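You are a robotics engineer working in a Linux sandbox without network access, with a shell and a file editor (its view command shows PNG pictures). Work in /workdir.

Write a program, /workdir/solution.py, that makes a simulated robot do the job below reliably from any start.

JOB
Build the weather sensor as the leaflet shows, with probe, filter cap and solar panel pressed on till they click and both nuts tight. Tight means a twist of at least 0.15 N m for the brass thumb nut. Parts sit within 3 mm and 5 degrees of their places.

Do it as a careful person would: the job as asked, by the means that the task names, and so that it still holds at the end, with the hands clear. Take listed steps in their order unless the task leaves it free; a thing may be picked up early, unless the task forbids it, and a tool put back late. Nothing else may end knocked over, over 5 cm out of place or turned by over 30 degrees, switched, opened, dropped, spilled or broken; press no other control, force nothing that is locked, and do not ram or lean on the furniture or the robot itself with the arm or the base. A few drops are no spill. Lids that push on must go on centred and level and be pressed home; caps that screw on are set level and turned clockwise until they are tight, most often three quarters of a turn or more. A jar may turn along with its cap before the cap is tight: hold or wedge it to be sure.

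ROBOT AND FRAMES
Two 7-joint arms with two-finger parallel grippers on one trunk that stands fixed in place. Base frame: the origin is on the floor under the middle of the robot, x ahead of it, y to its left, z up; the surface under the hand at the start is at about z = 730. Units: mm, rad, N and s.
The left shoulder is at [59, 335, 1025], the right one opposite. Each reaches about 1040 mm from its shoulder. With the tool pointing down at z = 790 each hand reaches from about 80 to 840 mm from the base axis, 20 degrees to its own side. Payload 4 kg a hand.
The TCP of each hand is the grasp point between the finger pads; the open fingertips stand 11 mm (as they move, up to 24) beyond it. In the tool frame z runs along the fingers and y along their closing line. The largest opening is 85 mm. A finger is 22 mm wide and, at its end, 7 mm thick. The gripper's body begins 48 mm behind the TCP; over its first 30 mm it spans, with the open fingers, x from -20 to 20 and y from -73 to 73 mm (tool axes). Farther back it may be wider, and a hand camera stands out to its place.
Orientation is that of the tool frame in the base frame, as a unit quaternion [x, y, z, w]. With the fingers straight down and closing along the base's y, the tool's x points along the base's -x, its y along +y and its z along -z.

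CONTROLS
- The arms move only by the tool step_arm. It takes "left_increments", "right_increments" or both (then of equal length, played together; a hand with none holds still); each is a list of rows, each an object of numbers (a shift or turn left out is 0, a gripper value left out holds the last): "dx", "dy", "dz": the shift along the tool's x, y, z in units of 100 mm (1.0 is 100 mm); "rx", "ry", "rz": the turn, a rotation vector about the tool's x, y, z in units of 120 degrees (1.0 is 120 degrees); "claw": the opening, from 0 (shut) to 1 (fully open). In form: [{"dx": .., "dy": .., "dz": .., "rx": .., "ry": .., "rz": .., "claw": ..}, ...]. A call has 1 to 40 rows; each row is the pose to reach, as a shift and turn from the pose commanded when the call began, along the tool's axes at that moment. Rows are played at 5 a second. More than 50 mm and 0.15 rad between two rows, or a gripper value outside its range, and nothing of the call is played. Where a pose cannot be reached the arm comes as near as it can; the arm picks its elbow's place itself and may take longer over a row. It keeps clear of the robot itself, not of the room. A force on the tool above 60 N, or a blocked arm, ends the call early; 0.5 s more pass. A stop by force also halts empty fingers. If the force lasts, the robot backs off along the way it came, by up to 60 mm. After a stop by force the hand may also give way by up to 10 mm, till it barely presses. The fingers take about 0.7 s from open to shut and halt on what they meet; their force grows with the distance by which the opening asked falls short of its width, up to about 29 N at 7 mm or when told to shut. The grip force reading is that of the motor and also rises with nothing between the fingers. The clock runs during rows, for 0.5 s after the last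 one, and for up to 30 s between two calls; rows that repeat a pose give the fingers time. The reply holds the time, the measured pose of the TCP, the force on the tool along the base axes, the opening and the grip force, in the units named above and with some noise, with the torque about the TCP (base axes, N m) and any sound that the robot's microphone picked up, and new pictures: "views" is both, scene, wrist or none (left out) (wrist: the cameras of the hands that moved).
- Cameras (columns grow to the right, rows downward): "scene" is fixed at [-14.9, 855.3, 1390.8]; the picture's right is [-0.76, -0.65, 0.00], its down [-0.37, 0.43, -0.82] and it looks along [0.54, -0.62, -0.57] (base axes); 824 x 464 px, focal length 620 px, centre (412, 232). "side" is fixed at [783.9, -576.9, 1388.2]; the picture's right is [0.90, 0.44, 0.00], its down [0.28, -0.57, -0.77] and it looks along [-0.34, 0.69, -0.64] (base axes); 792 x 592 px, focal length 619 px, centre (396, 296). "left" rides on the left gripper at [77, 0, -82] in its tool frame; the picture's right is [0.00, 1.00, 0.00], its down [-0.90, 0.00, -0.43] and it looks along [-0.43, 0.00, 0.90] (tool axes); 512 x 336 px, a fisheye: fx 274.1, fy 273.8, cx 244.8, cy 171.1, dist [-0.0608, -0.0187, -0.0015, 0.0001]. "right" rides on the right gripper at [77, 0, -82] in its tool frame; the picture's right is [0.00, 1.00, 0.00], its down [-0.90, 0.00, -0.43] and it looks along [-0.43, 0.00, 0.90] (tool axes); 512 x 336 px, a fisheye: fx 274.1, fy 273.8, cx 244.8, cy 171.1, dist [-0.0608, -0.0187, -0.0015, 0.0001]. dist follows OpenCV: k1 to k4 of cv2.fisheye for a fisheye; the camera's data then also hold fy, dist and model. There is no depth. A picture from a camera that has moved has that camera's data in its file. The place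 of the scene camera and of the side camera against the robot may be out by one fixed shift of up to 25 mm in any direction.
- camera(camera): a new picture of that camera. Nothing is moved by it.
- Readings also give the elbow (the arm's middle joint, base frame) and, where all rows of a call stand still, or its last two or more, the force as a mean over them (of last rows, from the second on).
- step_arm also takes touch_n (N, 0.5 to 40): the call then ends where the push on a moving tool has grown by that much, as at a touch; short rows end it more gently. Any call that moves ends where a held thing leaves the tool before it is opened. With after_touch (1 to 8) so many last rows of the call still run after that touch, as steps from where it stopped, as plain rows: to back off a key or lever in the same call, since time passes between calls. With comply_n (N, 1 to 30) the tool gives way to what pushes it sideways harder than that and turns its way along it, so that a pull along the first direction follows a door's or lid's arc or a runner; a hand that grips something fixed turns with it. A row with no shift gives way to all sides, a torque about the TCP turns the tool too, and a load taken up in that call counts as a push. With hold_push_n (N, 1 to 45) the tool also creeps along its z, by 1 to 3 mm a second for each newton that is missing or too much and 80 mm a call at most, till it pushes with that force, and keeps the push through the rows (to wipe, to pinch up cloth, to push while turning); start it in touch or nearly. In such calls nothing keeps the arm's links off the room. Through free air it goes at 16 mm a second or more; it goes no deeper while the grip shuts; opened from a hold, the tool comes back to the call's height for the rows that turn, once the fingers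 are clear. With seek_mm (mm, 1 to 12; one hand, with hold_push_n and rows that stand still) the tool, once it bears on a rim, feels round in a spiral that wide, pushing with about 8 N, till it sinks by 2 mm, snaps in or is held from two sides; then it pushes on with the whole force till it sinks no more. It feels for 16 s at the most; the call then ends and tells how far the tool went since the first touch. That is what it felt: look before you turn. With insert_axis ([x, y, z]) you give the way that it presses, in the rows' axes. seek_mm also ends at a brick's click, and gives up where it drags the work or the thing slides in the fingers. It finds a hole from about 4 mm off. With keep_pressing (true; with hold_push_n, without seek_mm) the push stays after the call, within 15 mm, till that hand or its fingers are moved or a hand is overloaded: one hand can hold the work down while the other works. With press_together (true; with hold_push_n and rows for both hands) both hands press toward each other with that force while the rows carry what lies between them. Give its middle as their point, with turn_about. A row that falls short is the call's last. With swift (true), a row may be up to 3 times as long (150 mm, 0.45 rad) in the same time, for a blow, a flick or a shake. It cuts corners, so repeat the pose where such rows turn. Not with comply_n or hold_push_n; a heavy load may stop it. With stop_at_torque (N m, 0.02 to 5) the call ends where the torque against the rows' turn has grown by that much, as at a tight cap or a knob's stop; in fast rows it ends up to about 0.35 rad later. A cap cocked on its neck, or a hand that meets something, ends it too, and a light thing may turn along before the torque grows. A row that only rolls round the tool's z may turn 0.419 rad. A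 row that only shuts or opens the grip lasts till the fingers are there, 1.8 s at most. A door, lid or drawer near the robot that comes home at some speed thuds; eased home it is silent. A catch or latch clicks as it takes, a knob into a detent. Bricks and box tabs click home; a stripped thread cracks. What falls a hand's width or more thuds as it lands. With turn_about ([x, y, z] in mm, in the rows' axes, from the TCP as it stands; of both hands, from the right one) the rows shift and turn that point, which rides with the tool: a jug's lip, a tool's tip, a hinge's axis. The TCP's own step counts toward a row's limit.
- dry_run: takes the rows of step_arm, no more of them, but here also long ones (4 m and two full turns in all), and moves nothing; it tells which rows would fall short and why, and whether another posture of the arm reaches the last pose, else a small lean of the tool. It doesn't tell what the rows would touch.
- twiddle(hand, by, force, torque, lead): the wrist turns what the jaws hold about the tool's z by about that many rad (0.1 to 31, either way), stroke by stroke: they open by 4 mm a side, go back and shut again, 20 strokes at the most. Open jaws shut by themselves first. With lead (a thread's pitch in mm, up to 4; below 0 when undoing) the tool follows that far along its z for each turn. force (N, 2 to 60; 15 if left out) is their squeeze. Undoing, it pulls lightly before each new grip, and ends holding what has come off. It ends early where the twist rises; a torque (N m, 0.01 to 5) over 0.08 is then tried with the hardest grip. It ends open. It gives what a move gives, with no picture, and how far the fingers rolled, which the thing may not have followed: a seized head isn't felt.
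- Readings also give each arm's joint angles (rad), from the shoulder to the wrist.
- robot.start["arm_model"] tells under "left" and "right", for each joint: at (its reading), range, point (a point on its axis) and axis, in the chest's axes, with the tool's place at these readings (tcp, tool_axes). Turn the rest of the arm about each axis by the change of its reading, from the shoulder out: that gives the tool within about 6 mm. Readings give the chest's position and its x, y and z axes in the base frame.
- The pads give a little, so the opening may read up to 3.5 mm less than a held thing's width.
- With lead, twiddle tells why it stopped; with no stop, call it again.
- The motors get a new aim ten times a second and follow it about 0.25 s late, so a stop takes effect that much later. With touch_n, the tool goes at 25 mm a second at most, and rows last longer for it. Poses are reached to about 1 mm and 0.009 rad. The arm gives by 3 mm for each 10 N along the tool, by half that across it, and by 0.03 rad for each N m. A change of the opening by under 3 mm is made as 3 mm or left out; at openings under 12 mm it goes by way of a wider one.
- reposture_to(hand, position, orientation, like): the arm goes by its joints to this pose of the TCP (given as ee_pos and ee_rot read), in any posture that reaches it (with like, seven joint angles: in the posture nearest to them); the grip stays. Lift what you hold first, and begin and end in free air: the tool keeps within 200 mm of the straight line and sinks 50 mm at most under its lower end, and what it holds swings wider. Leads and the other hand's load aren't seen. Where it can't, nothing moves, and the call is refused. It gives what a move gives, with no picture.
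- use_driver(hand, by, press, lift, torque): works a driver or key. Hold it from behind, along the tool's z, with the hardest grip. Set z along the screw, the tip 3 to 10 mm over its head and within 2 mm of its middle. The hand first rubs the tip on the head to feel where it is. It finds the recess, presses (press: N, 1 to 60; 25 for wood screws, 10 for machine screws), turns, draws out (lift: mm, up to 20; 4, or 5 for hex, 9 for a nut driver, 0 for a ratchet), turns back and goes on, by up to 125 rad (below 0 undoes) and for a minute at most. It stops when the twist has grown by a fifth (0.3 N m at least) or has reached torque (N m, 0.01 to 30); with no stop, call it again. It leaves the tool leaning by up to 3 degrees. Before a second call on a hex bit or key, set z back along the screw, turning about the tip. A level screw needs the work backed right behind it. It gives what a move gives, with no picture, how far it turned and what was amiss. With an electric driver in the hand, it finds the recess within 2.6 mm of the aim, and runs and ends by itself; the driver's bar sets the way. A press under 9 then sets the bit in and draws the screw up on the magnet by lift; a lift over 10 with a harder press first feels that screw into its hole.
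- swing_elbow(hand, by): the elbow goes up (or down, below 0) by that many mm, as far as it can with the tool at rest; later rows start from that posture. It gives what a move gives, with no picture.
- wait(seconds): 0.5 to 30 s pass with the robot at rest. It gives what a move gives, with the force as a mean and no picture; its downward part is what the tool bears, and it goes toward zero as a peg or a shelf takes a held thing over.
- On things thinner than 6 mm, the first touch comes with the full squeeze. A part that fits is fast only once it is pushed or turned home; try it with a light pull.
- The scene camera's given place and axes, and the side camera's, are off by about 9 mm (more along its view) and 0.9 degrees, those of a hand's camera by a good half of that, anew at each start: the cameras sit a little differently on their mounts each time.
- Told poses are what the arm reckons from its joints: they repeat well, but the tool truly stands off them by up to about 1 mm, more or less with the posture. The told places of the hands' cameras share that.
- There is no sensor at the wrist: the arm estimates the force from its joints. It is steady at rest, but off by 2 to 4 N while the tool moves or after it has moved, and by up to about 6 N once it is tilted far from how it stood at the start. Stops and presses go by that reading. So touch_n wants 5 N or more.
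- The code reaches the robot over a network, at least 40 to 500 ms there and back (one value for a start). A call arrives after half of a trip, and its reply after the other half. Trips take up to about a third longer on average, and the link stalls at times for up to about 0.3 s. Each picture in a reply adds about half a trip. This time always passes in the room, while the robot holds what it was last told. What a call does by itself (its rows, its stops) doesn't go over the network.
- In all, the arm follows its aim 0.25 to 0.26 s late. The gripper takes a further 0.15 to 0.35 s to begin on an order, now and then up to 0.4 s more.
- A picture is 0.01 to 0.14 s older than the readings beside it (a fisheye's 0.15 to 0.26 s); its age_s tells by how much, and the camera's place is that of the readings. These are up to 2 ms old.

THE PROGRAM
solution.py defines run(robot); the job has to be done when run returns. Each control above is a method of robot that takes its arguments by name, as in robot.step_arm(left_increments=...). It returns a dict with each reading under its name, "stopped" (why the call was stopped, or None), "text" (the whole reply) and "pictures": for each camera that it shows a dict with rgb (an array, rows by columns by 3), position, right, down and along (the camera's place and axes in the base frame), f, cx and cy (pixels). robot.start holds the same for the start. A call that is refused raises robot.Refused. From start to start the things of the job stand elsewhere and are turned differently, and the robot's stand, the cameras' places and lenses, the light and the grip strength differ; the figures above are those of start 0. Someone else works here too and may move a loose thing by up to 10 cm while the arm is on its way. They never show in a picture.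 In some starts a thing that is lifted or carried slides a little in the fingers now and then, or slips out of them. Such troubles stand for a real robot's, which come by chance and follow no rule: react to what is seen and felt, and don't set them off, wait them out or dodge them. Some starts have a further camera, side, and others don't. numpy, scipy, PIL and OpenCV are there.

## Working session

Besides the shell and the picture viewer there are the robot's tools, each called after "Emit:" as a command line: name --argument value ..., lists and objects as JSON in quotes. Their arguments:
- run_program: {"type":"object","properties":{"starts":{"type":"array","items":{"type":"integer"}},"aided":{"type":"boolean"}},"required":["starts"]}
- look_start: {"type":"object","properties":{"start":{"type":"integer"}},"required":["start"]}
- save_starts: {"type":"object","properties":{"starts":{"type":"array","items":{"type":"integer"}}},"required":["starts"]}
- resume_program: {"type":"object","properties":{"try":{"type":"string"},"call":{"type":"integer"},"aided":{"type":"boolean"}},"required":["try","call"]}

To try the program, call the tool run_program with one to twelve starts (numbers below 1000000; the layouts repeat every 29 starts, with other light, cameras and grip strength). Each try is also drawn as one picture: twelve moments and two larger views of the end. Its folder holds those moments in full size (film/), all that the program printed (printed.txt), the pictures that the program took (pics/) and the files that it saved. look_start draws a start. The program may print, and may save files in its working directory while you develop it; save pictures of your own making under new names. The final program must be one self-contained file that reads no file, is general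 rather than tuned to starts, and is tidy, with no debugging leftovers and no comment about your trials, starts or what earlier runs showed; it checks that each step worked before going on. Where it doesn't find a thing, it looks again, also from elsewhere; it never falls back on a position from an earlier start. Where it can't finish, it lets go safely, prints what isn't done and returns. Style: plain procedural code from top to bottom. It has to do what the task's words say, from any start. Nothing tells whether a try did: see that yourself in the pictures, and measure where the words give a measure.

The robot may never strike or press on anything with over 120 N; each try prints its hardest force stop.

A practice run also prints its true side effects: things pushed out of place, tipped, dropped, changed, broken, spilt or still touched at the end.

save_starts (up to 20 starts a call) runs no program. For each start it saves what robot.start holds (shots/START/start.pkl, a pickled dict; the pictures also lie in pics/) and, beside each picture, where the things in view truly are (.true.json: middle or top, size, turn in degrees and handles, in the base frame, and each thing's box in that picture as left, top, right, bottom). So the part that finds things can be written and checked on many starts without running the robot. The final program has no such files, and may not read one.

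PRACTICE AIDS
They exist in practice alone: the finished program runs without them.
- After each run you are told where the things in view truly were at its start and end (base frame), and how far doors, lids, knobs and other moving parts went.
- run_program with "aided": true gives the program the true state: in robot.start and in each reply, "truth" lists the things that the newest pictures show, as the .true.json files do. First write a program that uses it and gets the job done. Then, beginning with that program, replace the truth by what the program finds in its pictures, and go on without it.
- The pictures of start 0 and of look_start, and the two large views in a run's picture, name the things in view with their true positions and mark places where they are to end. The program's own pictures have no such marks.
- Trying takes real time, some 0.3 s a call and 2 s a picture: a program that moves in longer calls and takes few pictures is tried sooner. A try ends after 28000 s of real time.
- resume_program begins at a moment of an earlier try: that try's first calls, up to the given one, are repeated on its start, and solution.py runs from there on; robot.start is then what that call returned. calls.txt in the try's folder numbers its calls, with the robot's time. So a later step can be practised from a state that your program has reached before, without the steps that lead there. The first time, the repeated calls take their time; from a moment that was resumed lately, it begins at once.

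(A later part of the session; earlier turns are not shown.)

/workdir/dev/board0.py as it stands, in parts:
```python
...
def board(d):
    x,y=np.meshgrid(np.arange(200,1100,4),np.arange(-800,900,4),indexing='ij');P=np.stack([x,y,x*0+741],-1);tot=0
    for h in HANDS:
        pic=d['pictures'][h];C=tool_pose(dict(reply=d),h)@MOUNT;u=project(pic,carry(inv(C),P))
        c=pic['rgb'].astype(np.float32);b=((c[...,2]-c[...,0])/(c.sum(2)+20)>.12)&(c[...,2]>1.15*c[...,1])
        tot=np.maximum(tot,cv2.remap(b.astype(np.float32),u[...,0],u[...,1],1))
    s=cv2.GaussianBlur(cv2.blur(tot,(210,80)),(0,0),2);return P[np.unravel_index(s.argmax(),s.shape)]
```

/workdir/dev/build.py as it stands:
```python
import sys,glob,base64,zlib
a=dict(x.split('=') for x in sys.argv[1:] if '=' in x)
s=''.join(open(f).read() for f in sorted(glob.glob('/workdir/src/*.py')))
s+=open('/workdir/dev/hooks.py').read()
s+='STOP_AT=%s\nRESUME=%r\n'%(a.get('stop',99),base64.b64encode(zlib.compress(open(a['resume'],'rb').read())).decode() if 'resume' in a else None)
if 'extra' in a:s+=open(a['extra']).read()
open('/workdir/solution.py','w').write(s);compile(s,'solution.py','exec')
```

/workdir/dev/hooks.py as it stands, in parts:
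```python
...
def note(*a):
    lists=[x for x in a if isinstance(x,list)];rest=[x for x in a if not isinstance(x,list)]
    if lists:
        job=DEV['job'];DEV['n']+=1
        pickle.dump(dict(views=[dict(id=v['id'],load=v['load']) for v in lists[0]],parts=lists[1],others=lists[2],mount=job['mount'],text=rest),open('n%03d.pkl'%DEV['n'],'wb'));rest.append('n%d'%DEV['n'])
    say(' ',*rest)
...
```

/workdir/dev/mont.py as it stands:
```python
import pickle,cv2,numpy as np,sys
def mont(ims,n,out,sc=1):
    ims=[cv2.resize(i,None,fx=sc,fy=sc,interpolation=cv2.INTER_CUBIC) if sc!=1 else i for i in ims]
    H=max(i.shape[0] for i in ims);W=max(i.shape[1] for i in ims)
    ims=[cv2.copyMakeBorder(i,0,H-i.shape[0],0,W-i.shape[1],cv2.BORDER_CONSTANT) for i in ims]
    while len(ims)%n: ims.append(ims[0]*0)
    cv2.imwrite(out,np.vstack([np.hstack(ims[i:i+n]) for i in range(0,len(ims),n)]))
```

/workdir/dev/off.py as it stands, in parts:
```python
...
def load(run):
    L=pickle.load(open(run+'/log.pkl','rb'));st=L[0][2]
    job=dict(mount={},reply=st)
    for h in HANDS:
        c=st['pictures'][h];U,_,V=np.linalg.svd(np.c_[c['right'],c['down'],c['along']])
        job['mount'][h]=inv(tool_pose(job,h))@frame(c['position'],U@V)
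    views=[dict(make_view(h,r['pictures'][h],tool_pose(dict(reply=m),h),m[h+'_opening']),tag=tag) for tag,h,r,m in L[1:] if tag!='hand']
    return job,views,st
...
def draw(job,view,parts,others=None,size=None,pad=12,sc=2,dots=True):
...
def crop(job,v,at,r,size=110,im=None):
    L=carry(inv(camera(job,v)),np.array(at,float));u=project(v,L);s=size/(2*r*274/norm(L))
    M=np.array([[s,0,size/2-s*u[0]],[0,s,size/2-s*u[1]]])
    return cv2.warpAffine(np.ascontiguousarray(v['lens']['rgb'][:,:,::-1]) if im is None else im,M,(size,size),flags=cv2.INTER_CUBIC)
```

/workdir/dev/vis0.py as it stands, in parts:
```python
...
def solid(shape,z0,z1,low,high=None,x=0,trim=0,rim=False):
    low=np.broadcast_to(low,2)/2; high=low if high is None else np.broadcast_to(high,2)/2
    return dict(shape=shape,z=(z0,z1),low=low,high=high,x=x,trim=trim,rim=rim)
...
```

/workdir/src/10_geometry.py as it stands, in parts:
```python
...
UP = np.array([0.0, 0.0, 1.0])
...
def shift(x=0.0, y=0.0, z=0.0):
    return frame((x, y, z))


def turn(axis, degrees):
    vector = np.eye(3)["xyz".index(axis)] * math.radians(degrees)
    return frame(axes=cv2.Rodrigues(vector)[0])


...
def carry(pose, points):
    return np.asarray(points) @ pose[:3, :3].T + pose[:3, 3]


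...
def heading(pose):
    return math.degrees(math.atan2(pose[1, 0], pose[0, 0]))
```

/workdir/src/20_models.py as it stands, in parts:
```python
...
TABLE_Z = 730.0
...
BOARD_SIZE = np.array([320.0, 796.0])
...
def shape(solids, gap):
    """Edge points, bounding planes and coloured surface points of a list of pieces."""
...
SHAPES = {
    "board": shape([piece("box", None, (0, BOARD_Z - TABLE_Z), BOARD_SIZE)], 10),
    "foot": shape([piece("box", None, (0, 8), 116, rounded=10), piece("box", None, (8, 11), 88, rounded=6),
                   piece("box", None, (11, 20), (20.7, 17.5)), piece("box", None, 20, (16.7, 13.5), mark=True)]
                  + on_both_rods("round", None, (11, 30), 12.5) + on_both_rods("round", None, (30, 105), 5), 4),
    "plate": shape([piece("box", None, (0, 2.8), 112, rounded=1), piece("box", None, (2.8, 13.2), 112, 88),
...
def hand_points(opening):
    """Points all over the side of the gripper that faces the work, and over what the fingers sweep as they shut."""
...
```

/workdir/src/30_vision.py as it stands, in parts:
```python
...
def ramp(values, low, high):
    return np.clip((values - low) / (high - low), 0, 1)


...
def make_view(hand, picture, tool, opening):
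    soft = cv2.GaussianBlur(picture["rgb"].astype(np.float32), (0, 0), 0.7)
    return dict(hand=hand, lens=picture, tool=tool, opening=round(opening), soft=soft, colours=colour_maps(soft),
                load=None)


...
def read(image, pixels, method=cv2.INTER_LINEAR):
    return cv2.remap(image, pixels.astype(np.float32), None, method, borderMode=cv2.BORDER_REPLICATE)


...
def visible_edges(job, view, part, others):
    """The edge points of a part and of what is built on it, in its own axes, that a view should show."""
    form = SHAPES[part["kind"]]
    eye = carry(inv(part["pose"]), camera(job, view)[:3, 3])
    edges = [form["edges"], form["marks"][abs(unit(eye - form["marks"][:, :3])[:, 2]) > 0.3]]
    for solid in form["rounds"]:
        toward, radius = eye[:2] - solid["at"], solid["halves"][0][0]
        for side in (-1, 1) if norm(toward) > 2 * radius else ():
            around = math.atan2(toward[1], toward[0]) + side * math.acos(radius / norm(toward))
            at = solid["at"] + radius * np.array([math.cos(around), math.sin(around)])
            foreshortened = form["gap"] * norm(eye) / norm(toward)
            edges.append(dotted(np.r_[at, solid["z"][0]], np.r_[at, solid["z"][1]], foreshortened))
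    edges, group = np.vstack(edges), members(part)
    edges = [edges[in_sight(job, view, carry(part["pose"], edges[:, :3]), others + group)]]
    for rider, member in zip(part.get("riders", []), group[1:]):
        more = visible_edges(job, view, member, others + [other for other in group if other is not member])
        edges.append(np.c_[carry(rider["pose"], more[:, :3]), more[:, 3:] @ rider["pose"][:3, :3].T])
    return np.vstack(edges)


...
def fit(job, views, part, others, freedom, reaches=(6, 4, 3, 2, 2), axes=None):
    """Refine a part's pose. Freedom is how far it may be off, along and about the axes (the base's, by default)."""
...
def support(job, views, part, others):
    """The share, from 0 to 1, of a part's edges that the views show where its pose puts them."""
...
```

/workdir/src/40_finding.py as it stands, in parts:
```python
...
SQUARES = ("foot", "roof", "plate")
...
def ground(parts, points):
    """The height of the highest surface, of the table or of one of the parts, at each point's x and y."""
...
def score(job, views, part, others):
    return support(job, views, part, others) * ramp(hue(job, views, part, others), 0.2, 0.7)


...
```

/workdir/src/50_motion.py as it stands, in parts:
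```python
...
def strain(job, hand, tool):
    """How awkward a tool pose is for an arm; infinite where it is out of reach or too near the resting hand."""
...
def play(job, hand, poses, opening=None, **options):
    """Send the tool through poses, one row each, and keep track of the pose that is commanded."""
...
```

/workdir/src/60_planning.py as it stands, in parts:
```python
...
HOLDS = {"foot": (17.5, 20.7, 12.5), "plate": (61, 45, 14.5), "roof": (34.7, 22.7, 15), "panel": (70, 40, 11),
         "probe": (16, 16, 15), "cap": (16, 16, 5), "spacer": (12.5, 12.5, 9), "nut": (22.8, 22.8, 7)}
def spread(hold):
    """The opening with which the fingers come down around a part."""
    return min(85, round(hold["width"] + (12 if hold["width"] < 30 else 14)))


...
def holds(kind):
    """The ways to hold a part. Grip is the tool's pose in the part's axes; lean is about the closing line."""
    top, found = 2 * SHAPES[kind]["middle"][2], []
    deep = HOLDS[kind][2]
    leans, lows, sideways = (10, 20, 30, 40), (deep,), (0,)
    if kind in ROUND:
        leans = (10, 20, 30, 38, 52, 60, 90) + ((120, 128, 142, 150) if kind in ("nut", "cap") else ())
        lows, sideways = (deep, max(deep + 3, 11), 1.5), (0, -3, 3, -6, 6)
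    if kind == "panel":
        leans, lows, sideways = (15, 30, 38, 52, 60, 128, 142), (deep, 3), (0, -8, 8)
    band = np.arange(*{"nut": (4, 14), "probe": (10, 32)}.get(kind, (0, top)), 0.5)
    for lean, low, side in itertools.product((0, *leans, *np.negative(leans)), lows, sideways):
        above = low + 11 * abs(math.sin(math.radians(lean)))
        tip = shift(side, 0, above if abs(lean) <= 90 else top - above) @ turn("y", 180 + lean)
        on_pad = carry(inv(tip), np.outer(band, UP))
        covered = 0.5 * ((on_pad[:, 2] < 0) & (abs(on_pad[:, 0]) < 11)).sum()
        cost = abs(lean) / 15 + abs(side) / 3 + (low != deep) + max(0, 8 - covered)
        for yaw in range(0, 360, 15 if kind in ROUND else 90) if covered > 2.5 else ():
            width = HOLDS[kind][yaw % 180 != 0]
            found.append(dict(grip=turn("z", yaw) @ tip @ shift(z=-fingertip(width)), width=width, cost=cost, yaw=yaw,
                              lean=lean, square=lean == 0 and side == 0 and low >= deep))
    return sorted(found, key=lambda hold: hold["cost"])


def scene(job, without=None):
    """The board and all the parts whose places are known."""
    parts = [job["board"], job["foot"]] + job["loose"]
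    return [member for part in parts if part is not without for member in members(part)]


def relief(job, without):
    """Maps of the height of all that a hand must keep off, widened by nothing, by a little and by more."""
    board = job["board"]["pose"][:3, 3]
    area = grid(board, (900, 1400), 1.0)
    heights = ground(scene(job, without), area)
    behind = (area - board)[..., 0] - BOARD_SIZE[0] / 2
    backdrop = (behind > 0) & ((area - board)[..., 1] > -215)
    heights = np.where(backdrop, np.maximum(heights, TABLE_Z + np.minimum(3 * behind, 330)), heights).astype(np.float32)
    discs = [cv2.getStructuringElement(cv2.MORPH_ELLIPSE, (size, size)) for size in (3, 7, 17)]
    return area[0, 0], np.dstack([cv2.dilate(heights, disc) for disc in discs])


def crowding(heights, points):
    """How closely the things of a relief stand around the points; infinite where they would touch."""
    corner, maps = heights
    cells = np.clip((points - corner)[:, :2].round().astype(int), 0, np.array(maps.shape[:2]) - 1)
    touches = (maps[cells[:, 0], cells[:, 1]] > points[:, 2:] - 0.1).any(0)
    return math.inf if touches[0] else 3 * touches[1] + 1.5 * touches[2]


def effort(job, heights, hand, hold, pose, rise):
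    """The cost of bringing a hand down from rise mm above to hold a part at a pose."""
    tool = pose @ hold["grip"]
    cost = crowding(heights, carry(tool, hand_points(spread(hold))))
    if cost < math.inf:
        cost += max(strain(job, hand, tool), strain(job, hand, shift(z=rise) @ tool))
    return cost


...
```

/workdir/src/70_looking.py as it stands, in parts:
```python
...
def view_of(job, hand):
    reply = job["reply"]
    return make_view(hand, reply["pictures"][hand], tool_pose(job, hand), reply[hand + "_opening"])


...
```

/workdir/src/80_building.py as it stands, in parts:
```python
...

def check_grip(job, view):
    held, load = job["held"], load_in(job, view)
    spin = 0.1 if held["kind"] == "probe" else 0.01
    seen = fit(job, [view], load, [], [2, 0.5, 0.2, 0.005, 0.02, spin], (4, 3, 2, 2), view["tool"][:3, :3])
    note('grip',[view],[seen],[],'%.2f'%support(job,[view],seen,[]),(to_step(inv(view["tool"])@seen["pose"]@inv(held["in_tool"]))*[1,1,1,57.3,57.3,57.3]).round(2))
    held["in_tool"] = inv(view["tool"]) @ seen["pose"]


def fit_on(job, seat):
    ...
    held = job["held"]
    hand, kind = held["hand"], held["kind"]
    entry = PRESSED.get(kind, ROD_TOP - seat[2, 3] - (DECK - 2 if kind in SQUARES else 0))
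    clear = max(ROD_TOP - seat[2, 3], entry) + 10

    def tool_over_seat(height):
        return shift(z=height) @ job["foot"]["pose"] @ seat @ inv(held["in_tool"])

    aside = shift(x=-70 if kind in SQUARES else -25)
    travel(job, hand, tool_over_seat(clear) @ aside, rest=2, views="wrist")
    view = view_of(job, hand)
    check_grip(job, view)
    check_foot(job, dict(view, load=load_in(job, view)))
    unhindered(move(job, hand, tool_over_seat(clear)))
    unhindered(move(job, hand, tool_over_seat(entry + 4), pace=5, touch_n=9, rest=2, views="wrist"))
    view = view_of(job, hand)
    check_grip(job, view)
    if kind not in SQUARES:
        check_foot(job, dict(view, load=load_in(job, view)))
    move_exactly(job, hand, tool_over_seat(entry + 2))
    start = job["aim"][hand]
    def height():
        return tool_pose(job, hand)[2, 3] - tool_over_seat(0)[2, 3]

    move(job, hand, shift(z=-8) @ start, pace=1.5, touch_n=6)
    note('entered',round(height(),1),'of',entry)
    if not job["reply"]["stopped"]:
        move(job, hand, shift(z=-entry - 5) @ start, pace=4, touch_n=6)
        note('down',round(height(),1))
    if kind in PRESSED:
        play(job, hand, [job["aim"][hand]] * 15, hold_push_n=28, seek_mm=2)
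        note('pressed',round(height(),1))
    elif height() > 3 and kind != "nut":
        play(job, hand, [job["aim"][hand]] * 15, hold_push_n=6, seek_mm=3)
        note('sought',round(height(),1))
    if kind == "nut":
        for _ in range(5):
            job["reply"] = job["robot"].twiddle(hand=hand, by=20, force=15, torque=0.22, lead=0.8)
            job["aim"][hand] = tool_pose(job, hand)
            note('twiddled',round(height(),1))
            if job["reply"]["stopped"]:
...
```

```bash
cd /workdir && cat > dev/short.sed <<'E'
s/stopped in row \([0-9]*\) ([a-z]* hand): /r\1 /
s/the force on the tool changed by as much as was asked; the commanded pose now lies on the row's line, as far along as the tool got/touch/
s/; the commanded pose is now the measured one//
s/the [a-z]* tool went since the first touch:/went/
s/it sank and bears again, or is held from two sides/sank/
s/  */ /g
E
sed -f dev/short.sed runs/007_start4/log.txt | tail -n +2 | cut -c1-300
cat >> dev/off.py <<'E'
def getview(run,i):
    h,p,t,o=pickle.load(open('%s/v%03d.pkl'%(run,i),'rb'));return dict(make_view(h,p,t,o),id=i)
def getnote(run,n):
    d=pickle.load(open('%s/n%03d.pkl'%(run,n),'rb'));d['views']=[dict(getview(run,v['id']),load=v['load']) for v in d['views']];return d
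def getjob(run,k): return pickle.load(open('%s/job%02d.pkl'%(run,k),'rb'))[1]
E
cat > dev/show.py <<'E'
exec(open('/workdir/dev/off.py').read())
run=glob.glob('runs/'+sys.argv[1])[0];ims=[];size=450
for a in sys.argv[2:]:
    if a[0]=='s':size=int(a[1:]);continue
    if a[0]=='v':ims.append(getview(run,int(a[1:]))['lens']['rgb'][:,:,::-1]);continue
    d=getnote(run,int(a.rstrip('r')))
    ims+=[draw(d,v,d['parts'],d['others']+d['parts'],size=size,dots=a[-1]!='r') for v in d['views']]
mont(ims,max(1,min(len(ims),1850//max(i.shape[1] for i in ims))),'tmp/a.png')
E
python dev/show.py 007_start2 1 1r 4 4r 5 7 12 12r 25 26 33 35
```

```text
STEP 0 probe call 38 t 88.3 real 206
 PLAN probe [436. 294. 752.] left seat lean 0 cost 0.5
 inspect probe score 0.49 moved [ 0.1 0.2 -0. -0. -0. 77.7] n1
 PLAN probe [436. 294. 752.] left seat lean 0 cost 0.3
 inspect probe score 0.52 moved [ 0.5 0.2 0. -0. 0. 2.7] n2
 grasp 16.0 [-0.29 -0.1 0.35 0.14 0.07 0.07]
 grip 0.40 [-0.41 0.16 0.06 -0.13 0.85 -1.41] n3
 foot 0.71 [-0.18 -0.01 0.03 0. -0. 0.01] n4
 grip 0.34 [ 0.01 0.17 0.02 -0.12 0.36 0.91] n5
 foot 0.60 [ 0.2 -0.11 0.04 0.02 0.01 -0.01] n6
 ! 54 step_arm t156.0 STOP r5 touch F [1.5, 1.2, 1.7] T [-0.26, 0.23, 0.26] op 16.0
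 entered 7.6 of 9
 ! 55 step_arm t161.4 STOP went [-0.8, 0.8, -7.8] | heard: snap | r15 sank F [2.3, 1.6, 3.1] T [-0.38, 0.23, 0.15] op 16.0
 pressed -0.3
 foot 0.70 [ 0.38 -0.32 0. 0.01 -0. 0.12] n7
 placed 0.41 [-0.13 -0.43 -0.53 -0.4 0.33 -0.16] n8
STEP 1 cap call 57 t 164.9 real 305
 PLAN cap [432. 76. 740.] left seat lean 0 cost 1.1
 inspect cap score 0.78 moved [-0.6 0.7 -0. -0. -0. 0.8] n9
 grasp 16.0 [-0.19 0.23 0.78 -0.26 0.02 -0.02]
 grip 0.71 [-0.05 0.28 0.06 -0.07 1.67 -0. ] n10
 foot 0.64 [ 0.02 0.23 0.04 -0. -0. -0.08] n11
 grip 0.61 [-0.27 -0.15 0.02 0.02 0.94 -0. ] n12
 foot 0.63 [-0.56 0.12 0.04 -0. 0. -0.06] n13
 entered 5.6 of 12
 ! 73 step_arm t191.9 STOP heard: snap | r3 touch F [-0.2, 1.1, -0.6] T [-0.31, -0.23, 0.19] op 16.0
 down 1.1
 ! 74 step_arm t209.1 went [-0.1, 0.1, -1.5] F [2.2, 2.1, 8.2] T [0.06, 0.3, 0.16] op 16.0
 pressed -0.7
 foot 0.67 [ 0.33 0.11 0.02 0. -0.01 -0.12] n14
 placed 0.69 [-0.09 0.02 0.2 -0.63 -0.12 0. ] n15
STEP 2 plate call 76 t 212.7 real 397
 PLAN plate [563. 360. 752.] left seat lean 0 cost 0.8
 inspect plate score 0.85 moved [ 0.6 -0.1 0.2 -0. -0. 0. ] n16
 grasp 61.2 [ 0.07 0.01 0.3 -0.24 -0.2 -0.17]
 grip 0.66 [ 0.51 0.18 -0.45 0.06 -0.19 0.2 ] n17
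 foot 0.70 [ 0.14 0.21 0.01 0.01 -0. -0.04] n18
 grip 0.66 [ 0.07 0.09 -0.08 0.05 -0.03 0.03] n19
 entered 69.9 of 76.00000000000004
 ! 92 step_arm t242.4 STOP r19 touch F [1.0, 0.9, 1.6] T [-0.19, 0.2, 0.26] op 60.8
 down 1.0
 foot 0.63 [-0.23 -0.41 0.01 -0. 0.01 0.19] n20
 placed 0.78 [ 0.05 0.01 0.91 -0.12 -0.01 -0.25] n21
STEP 3 spacer call 94 t 245.8 real 450
 PLAN spacer [646. 188. 750.] left seat lean 0 cost 1.7
 inspect spacer score 0.81 moved [ 0. 0.2 0. -0. 0. 0.2] n22
 grasp 12.7 [-0.55 -0.22 0.18 -0.04 -0.34 0.28]
 grip 0.75 [-1.05 0.09 -0.05 -0.03 -0.5 0. ] n23
 foot 0.71 [ 0.09 0.01 0.04 0. -0. 0.1 ] n24
 grip 0.68 [-0.03 -0.04 -0.05 0.03 0.2 0. ] n25
 foot 0.70 [-0.17 -0.43 0.04 -0. -0.01 0.04] n26
 ! 109 step_arm t271.7 STOP r6 touch F [0.1, 0.2, 0.4] T [-0.09, 0.06, 0.03] op 12.7
 entered 72.6 of 74.0
 ! 110 step_arm t280.1 STOP went [-0.4, 0.2, -72.1] | r15 sank F [1.9, -0.7, 1.7] T [-0.03, 0.22, 0.18] op 12.7
 sought 0.3
 foot 0.67 [-0.22 0.57 0.02 -0.02 0. 0.03] n27
 placed 0.56 [ 0.14 0.11 -0.23 0.01 0.08 -0. ] n28
STEP 4 spacer call 112 t 283.5 real 516
 PLAN spacer [561. 85. 750.] left seat lean 0 cost 1.6
 inspect spacer score 0.79 moved [ 0.2 0.3 0. -0. 0. 0.1] n29
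 grasp 12.7 [0.27 0.18 0.37 0. 0. 0.08]
 grip 0.75 [-0.04 0.19 -0.03 -0.04 -0.29 -0. ] n30
 foot 0.67 [ 0.99 0.05 0.05 0. -0.03 -0.06] n31
 grip 0.72 [ 0.03 0.03 -0.04 -0.03 0.06 -0. ] n32
 foot 0.69 [-0.69 -0.16 0.05 -0.02 0. 0.11] n33
 entered 67.4 of 74.00000000000011
 ! 128 step_arm t310.5 STOP r18 touch F [1.7, 0.6, 1.8] T [-0.13, 0.22, 0.09] op 12.7
 down 0.6
 foot 0.71 [ 0.31 -0.14 0.07 -0.03 -0.01 0.01] n34
 placed 0.58 [ 0.17 -0.17 -1.51 0.05 0.14 0. ] n35
END riders 5 t 313.9 real 565
```

View /workdir/tmp/a.png

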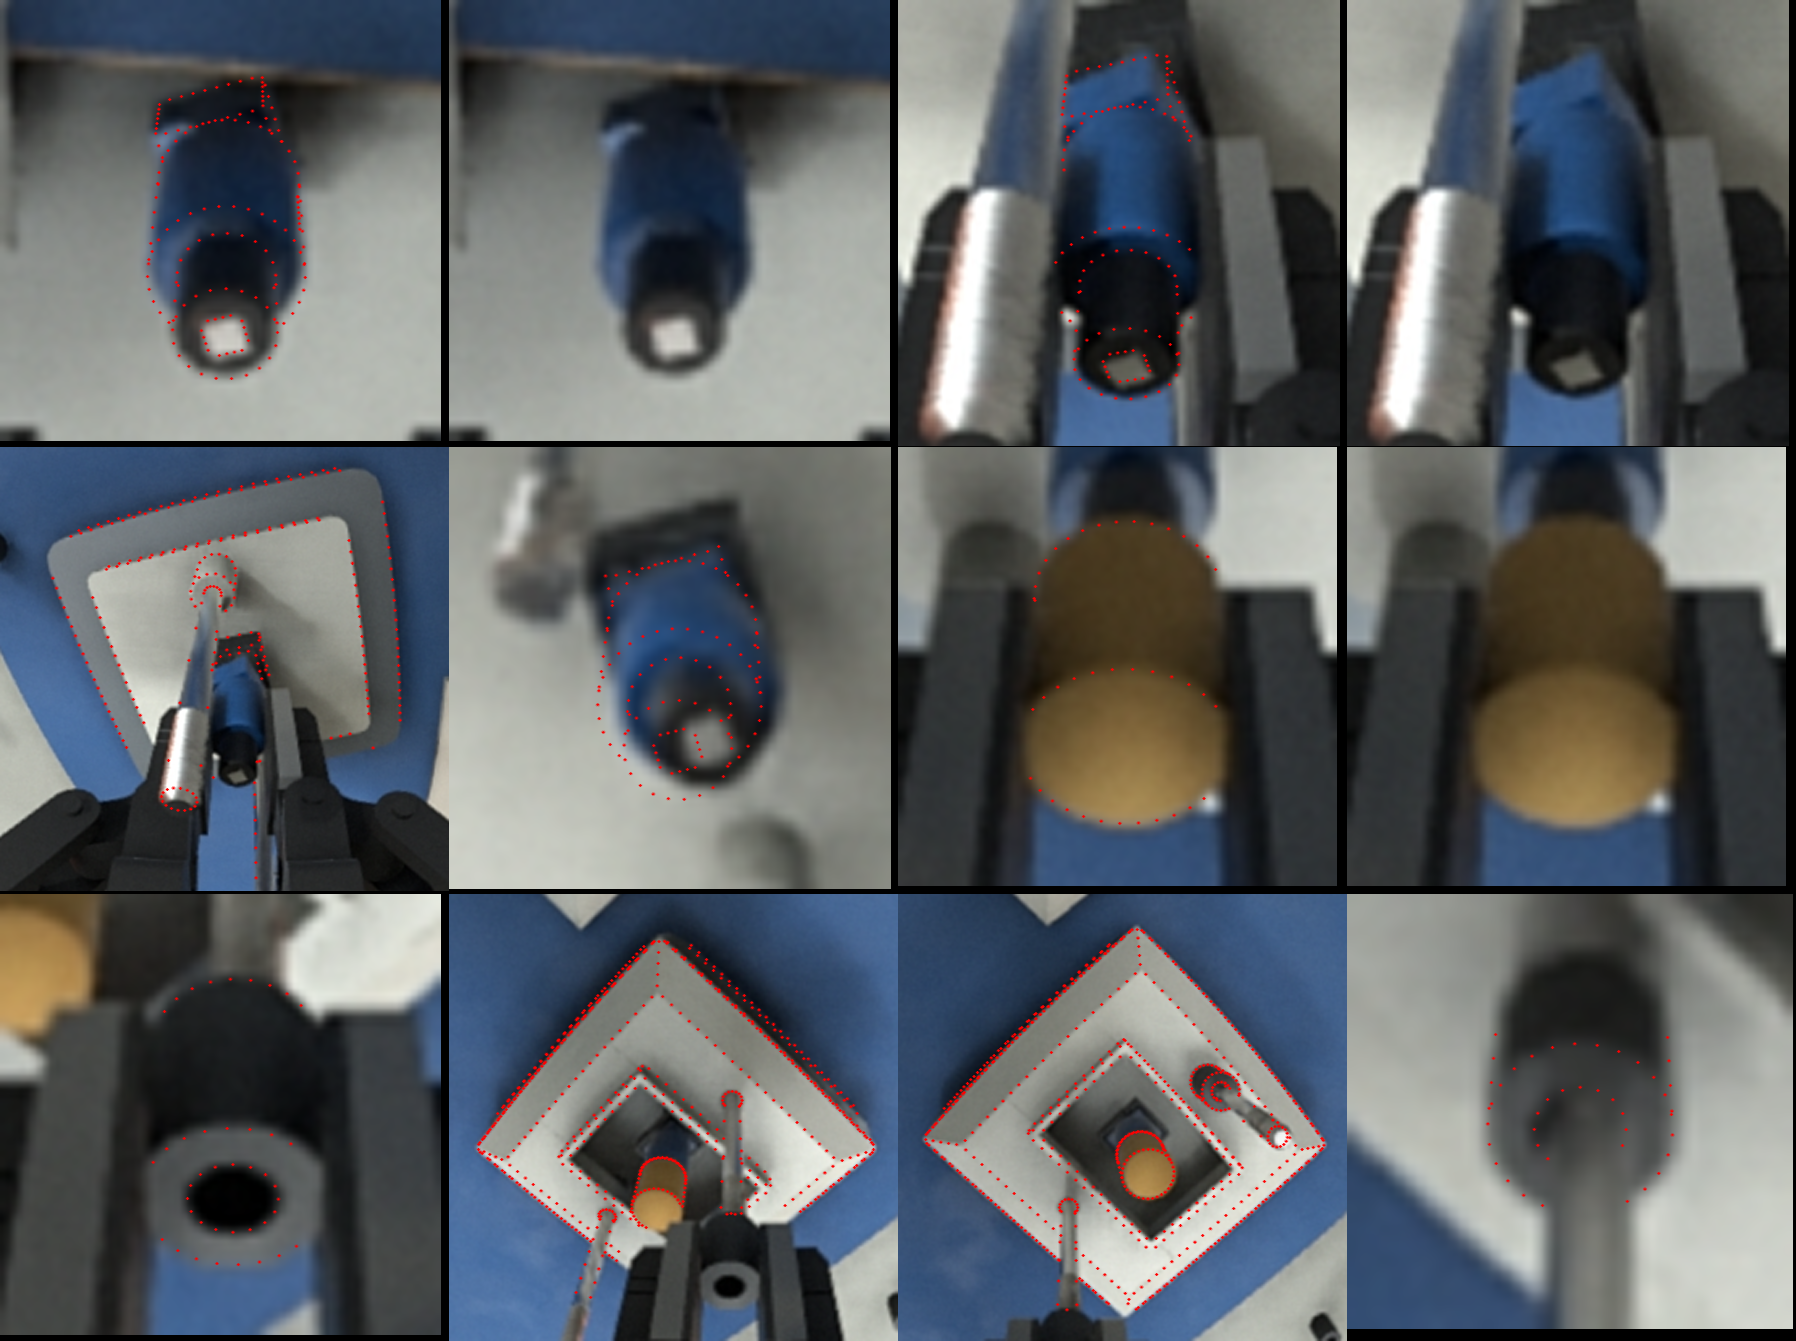

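```bash
cd /workdir && cat > dev/t11.py <<'E'
exec(open('/workdir/dev/off.py').read())
ims=[]
for run,ns in (('runs/007_start2',(1,2,4)),('runs/007_start4',(1,2,3,5,8))):
    for n in ns:
        d=getnote(run,n);p=d['parts'][0];v=d['views'][0];print(run,n,round(heading(p['pose']),1),round(heading(v['tool']),1))
        im=(255*(v['lens']['rgb'][:,:,::-1]/255.)**.6).astype(np.uint8)
        ims.append(crop(d,v,carry(p['pose'],[0,0,18]),24,450,im))
mont(ims,4,'tmp/a.png')
E
python dev/t11.py
```

```text
runs/007_start2 1 21.1 5.2
runs/007_start2 2 88.3 75.2
runs/007_start2 4 90.3 76.9
runs/007_start4 1 123.5 30.9
runs/007_start4 2 126.3 -41.4
runs/007_start4 3 91.6 -74.8
runs/007_start4 5 89.0 -76.5
runs/007_start4 8 90.0 -75.0
```

View /workdir/tmp/a.png

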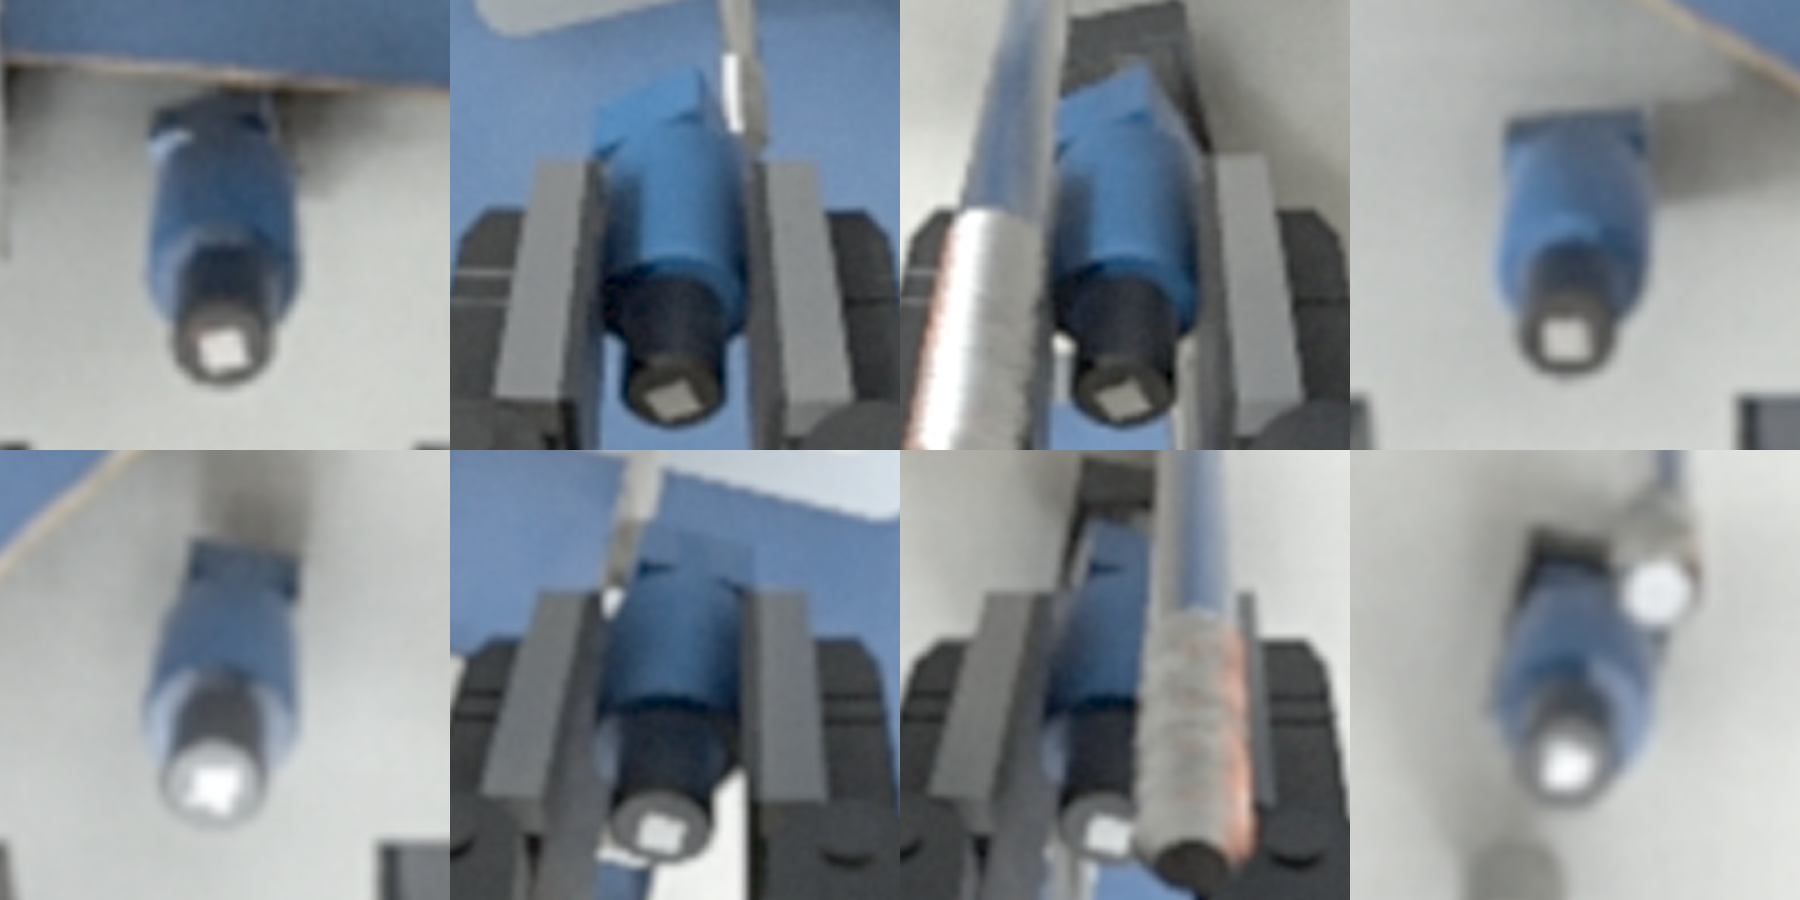

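```bash
cd /workdir && python - <<'E'
s=open('src/60_planning.py').read()
a=s.index('    heights = ground(scene(job, without), area)');b=s.index('    discs = ')
s=s[:a]+'''    behind = np.clip(area[..., 0] - board[0] - BOARD_SIZE[0] / 2, 0, 110)
    heights = (TABLE_Z + 3 * behind * (area[..., 1] > board[1] - 215)).astype(np.float32)
    for part in scene(job, without):
        cells = np.maximum(carry(part["pose"], SHAPES[part["kind"]]["hull"]) - area[0, 0], 12).astype(int)
        window = tuple(slice(low - 12, high + 12) for low, high in zip(cells.min(0)[:2], cells.max(0)))
        heights[window] = np.maximum(heights[window], ground([part], area[window]))
'''+s[b:]
s=s.replace('''            width = HOLDS[kind][yaw % 180 != 0]
''','''            width, askew = HOLDS[kind][yaw % 180 != 0], kind == "probe" and yaw % 180 != 0
''').replace("width=width, cost=cost, yaw=yaw","width=width, cost=cost + 2 * askew, yaw=yaw")
s=s.replace('''    cost = crowding(heights, carry(tool, hand_points(spread(hold))))
    if cost < math.inf:
        cost += max(strain(job, hand, tool), strain(job, hand, shift(z=rise) @ tool))
''','''    cost = strain(job, hand, tool)
    if cost < math.inf:
        cost = max(cost, strain(job, hand, shift(z=rise) @ tool)) + crowding(heights, carry(tool, hand_points(spread(hold))))
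''')
open('src/60_planning.py','w').write(s)
s=open('src/80_building.py').read()
s=s.replace('''    aside = shift(x=-70 if kind in SQUARES else -25)
''','''    aside = shift(60, 20) if kind == "probe" else shift(-70 if kind in SQUARES else -25)
''')
s=s.replace('''def check_grip(job, view):''','''def check_grip(job, view, yaws=(0,)):''')
s=s.replace('''    spin = 0.1 if held["kind"] == "probe" else 0.01
    seen = fit(job, [view], load, [], [2, 0.5, 0.2, 0.005, 0.02, spin], (4, 3, 2, 2), view["tool"][:3, :3])
''','''    freedom = [2, 0.5, 0.1, 0.003, 0.01, 0.2 if yaws[1:] else 0.005]
    tries = [fit(job, [view], dict(load, pose=load["pose"] @ turn("z", yaw)), scene(job), freedom, (4, 3, 2, 2), view["tool"][:3, :3]) for yaw in yaws]
    seen = max(tries, key=lambda tried: support(job, [view], tried, scene(job)))
''')
s=s.replace('''    view = view_of(job, hand)
    check_grip(job, view)
    check_foot''','''    view = view_of(job, hand)
    check_grip(job, view, range(-24, 25, 8) if kind == "probe" else (0,))
    check_foot''')
s=s.replace('''        play(job, hand, [job["aim"][hand]] * 15, hold_push_n=28, seek_mm=2)
        note('pressed',round(height(),1))
''','''        play(job, hand, [job["aim"][hand]] * 12, hold_push_n=20, comply_n=3)
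        note('pressed',round(height(),1))
        if height() > 2:
            play(job, hand, [job["aim"][hand]] * 12, hold_push_n=28, seek_mm=2)
            note('pressed',round(height(),1))
''')
open('src/80_building.py','w').write(s)
s=open('src/30_vision.py').read()
s=s.replace('foreshortened = form["gap"] * norm(eye) / norm(toward)','foreshortened = min(form["gap"], radius) * norm(eye - solid["z"][1] * UP) / norm(toward)')
open('src/30_vision.py','w').write(s)
s=open('src/40_finding.py').read()
s=s.replace('''    return support(job, views, part, others) * ramp(''','''    faint = 1.2 if part["kind"] in ("probe", "panel") else 1
    return faint * support(job, views, part, others) * ramp(''')
open('src/40_finding.py','w').write(s)
E
python dev/build.py
```

```text
(no output)
```

Emit:
run_program --starts '[2,4,17,24]' --aided true

```text
start 2: the program ran to its end; ended at 311 s after 113 calls; force stops 0; side effects: none; picture: runs/008_start2/film.png
truly, at the start (base frame, mm): shield foot middle [563.0, 85.0, 794.0], turned -90.0 degrees; louvre plate middle [663.0, 256.0, 752.0], turned -25.0 degrees; louvre spacer middle [408.0, 81.0, 739.0], turned -147.0 degrees; louvre spacer middle [655.0, 160.0, 750.0], turned 33.0 degrees; louvre plate middle [488.0, 368.0, 752.0], turned 5.0 degrees; louvre spacer middle [480.0, 148.0, 750.0], turned 132.0 degrees; louvre spacer middle [576.0, -108.0, 750.0], turned -57.0 degrees; louvre plate middle [686.0, 453.0, 752.0], turned -2.0 degrees; louvre spacer middle [465.0, -135.0, 750.0], turned -2.0 degrees; louvre spacer middle [492.0, -234.0, 750.0], turned -107.0 degrees; shield roof middle [704.0, -15.0, 754.0], turned -93.0 degrees; humidity probe middle [446.0, 284.0, 752.0], turned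 -159.0 degrees; filter cap middle [572.0, -183.0, 751.0], turned -61.0 degrees; brass thumb nut middle [432.0, -117.0, 737.0], turned 84.0 degrees; brass thumb nut middle [614.0, -210.0, 748.0], turned -90.0 degrees; solar panel middle [743.0, -221.0, 752.0], turned -146.0 degrees
truly, at the end (base frame, mm): shield foot middle [564.0, 85.0, 794.0], turned -90.0 degrees; louvre plate middle [563.0, 85.0, 772.0], turned -90.0 degrees; louvre spacer middle [408.0, 81.0, 739.0], turned -147.0 degrees; louvre spacer middle [655.0, 160.0, 750.0], turned 33.0 degrees; louvre plate middle [488.0, 368.0, 752.0], turned 5.0 degrees; louvre spacer middle [480.0, 148.0, 750.0], turned 132.0 degrees; louvre spacer middle [576.0, -108.0, 750.0], turned -57.0 degrees; louvre plate middle [686.0, 453.0, 752.0], turned -2.0 degrees; louvre spacer middle [465.0, -135.0, 750.0], turned -2.0 degrees; louvre spacer middle [492.0, -234.0, 750.0], turned -107.0 degrees; shield roof middle [704.0, -15.0, 754.0], turned -93.0 degrees; humidity probe middle [564.0, 85.0, 774.0], turned 90.0 degrees; filter cap middle [564.0, 85.0, 795.0], turned -61.0 degrees; brass thumb nut middle [432.0, -117.0, 737.0], turned 84.0 degrees; brass thumb nut middle [614.0, -210.0, 748.0], turned -90.0 degrees; solar panel middle [743.0, -221.0, 752.0], turned -146.0 degrees
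END riders 2 t 311.2 real 475

start 4: the program ran to its end; ended at 1095 s after 416 calls; force stops 0; side effects: none; picture: runs/008_start4/film.png
truly, at the start (base frame, mm): shield foot middle [563.0, 185.0, 794.0], turned -90.0 degrees; louvre plate middle [563.0, 360.0, 752.0], turned -87.0 degrees; louvre spacer middle [471.0, 123.0, 750.0], turned -154.0 degrees; louvre spacer middle [646.0, 188.0, 750.0], turned 82.0 degrees; louvre plate middle [465.0, 512.0, 752.0], turned 96.0 degrees; louvre spacer middle [561.0, 85.0, 750.0], turned 67.0 degrees; louvre spacer middle [565.0, 36.0, 750.0], turned -72.0 degrees; louvre plate middle [678.0, 553.0, 752.0], turned 160.0 degrees; louvre spacer middle [524.0, 36.0, 750.0], turned 116.0 degrees; louvre spacer middle [526.0, -75.0, 750.0], turned 110.0 degrees; shield roof middle [700.0, 27.0, 754.0], turned 2.0 degrees; humidity probe middle [436.0, 294.0, 752.0], turned 125.0 degrees; filter cap middle [432.0, 76.0, 740.0], turned -21.0 degrees; brass thumb nut middle [487.0, -103.0, 748.0], turned 26.0 degrees; brass thumb nut middle [446.0, -105.0, 737.0], turned -167.0 degrees; solar panel middle [741.0, -146.0, 752.0], turned 116.0 degrees
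truly, at the end (base frame, mm): shield foot middle [560.0, 183.0, 794.0], turned -93.0 degrees; louvre plate middle [561.0, 183.0, 771.0], turned -93.0 degrees; louvre spacer middle [559.0, 149.0, 803.0], turned -125.0 degrees; louvre spacer middle [559.0, 149.0, 782.0], turned 50.0 degrees; louvre plate middle [560.0, 184.0, 792.0], turned 88.0 degrees; louvre spacer middle [563.0, 217.0, 782.0], turned 62.0 degrees; louvre spacer middle [562.0, 217.0, 803.0], turned -76.0 degrees; louvre plate middle [560.0, 184.0, 812.0], turned 88.0 degrees; louvre spacer middle [558.0, 149.0, 823.0], turned 112.0 degrees; louvre spacer middle [562.0, 217.0, 823.0], turned 109.0 degrees; shield roof middle [560.0, 184.0, 834.0], turned -93.0 degrees; humidity probe middle [560.0, 183.0, 774.0], turned 87.0 degrees; filter cap middle [560.0, 183.0, 795.0], turned -21.0 degrees; brass thumb nut middle [558.0, 149.0, 842.0], turned -125.0 degrees; brass thumb nut middle [594.0, 288.0, 748.0], turned 138.0 degrees; solar panel middle [622.0, -35.0, 752.0], turned 119.0 degrees
END riders 14 t 1094.5 real 1993

start 17: the program ran to its end; ended at 176 s after 62 calls; force stops 0; side effects: none; picture: runs/008_start17/film.png
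truly, at the start (base frame, mm): shield foot middle [663.0, 185.0, 794.0], turned -90.0 degrees; louvre plate middle [663.0, 360.0, 752.0], turned -87.0 degrees; louvre spacer middle [560.0, 152.0, 750.0], turned -56.0 degrees; louvre spacer middle [732.0, 263.0, 750.0], turned -1.0 degrees; louvre plate middle [634.0, 538.0, 752.0], turned -6.0 degrees; louvre spacer middle [647.0, -109.0, 750.0], turned 153.0 degrees; louvre spacer middle [685.0, 1.0, 750.0], turned 13.0 degrees; louvre plate middle [799.0, 520.0, 752.0], turned -164.0 degrees; louvre spacer middle [541.0, 113.0, 739.0], turned -27.0 degrees; louvre spacer middle [629.0, -51.0, 750.0], turned -163.0 degrees; shield roof middle [816.0, 83.0, 754.0], turned -6.0 degrees; humidity probe middle [512.0, 342.0, 752.0], turned 115.0 degrees; filter cap middle [528.0, 257.0, 740.0], turned -57.0 degrees; brass thumb nut middle [562.0, -121.0, 748.0], turned -109.0 degrees; brass thumb nut middle [581.0, 20.0, 748.0], turned 64.0 degrees; solar panel middle [852.0, -78.0, 752.0], turned 5.0 degrees
truly, at the end (base frame, mm): shield foot middle [664.0, 185.0, 794.0], turned -90.0 degrees; louvre plate middle [663.0, 360.0, 752.0], turned -87.0 degrees; louvre spacer middle [560.0, 152.0, 750.0], turned -56.0 degrees; louvre spacer middle [732.0, 263.0, 750.0], turned -1.0 degrees; louvre plate middle [634.0, 538.0, 752.0], turned -6.0 degrees; louvre spacer middle [647.0, -109.0, 750.0], turned 153.0 degrees; louvre spacer middle [685.0, 1.0, 750.0], turned 13.0 degrees; louvre plate middle [799.0, 520.0, 752.0], turned -164.0 degrees; louvre spacer middle [541.0, 113.0, 739.0], turned -27.0 degrees; louvre spacer middle [629.0, -51.0, 750.0], turned -163.0 degrees; shield roof middle [816.0, 83.0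, 754.0], turned -6.0 degrees; humidity probe middle [664.0, 185.0, 774.0], turned 90.0 degrees; filter cap middle [503.0, 316.0, 740.0], turned -57.0 degrees; brass thumb nut middle [562.0, -121.0, 748.0], turned -109.0 degrees; brass thumb nut middle [581.0, 20.0, 748.0], turned 64.0 degrees; solar panel middle [852.0, -78.0, 752.0], turned 5.0 degrees
END riders 1 t 176.3 real 339

start 24: the program ran to its end; ended at 234 s after 68 calls; force stops 0; side effects: none; picture: runs/008_start24/film.png
truly, at the start (base frame, mm): shield foot middle [613.0, 235.0, 794.0], turned -90.0 degrees; louvre plate middle [613.0, 410.0, 752.0], turned -87.0 degrees; louvre spacer middle [510.0, 100.0, 750.0], turned -87.0 degrees; louvre spacer middle [706.0, 327.0, 750.0], turned 31.0 degrees; louvre plate middle [554.0, 581.0, 752.0], turned 127.0 degrees; louvre spacer middle [485.0, 187.0, 739.0], turned 135.0 degrees; louvre spacer middle [743.0, 235.0, 750.0], turned 41.0 degrees; louvre plate middle [753.0, 485.0, 752.0], turned -85.0 degrees; louvre spacer middle [477.0, 70.0, 739.0], turned -115.0 degrees; louvre spacer middle [454.0, 190.0, 739.0], turned 86.0 degrees; shield roof middle [729.0, 55.0, 754.0], turned -74.0 degrees; humidity probe middle [493.0, 338.0, 752.0], turned 1.0 degrees; filter cap middle [515.0, 65.0, 751.0], turned -154.0 degrees; brass thumb nut middle [627.0, -96.0, 748.0], turned 125.0 degrees; brass thumb nut middle [599.0, 47.0, 748.0], turned 149.0 degrees; solar panel middle [710.0, -106.0, 752.0], turned 112.0 degrees
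truly, at the end (base frame, mm): shield foot middle [613.0, 235.0, 794.0], turned -90.0 degrees; louvre plate middle [613.0, 410.0, 752.0], turned -87.0 degrees; louvre spacer middle [510.0, 100.0, 750.0], turned -87.0 degrees; louvre spacer middle [706.0, 327.0, 750.0], turned 31.0 degrees; louvre plate middle [554.0, 581.0, 752.0], turned 127.0 degrees; louvre spacer middle [485.0, 187.0, 739.0], turned 135.0 degrees; louvre spacer middle [743.0, 235.0, 750.0], turned 41.0 degrees; louvre plate middle [753.0, 485.0, 752.0], turned -85.0 degrees; louvre spacer middle [477.0, 70.0, 739.0], turned -115.0 degrees; louvre spacer middle [454.0, 190.0, 739.0], turned 86.0 degrees; shield roof middle [729.0, 55.0, 754.0], turned -74.0 degrees; humidity probe middle [493.0, 338.0, 752.0], turned 1.0 degrees; filter cap middle [515.0, 65.0, 751.0], turned -154.0 degrees; brass thumb nut middle [627.0, -96.0, 748.0], turned 125.0 degrees; brass thumb nut middle [599.0, 47.0, 748.0], turned 149.0 degrees; solar panel middle [710.0, -106.0, 752.0], turned 112.0 degrees
END riders 0 t 233.5 real 352
```

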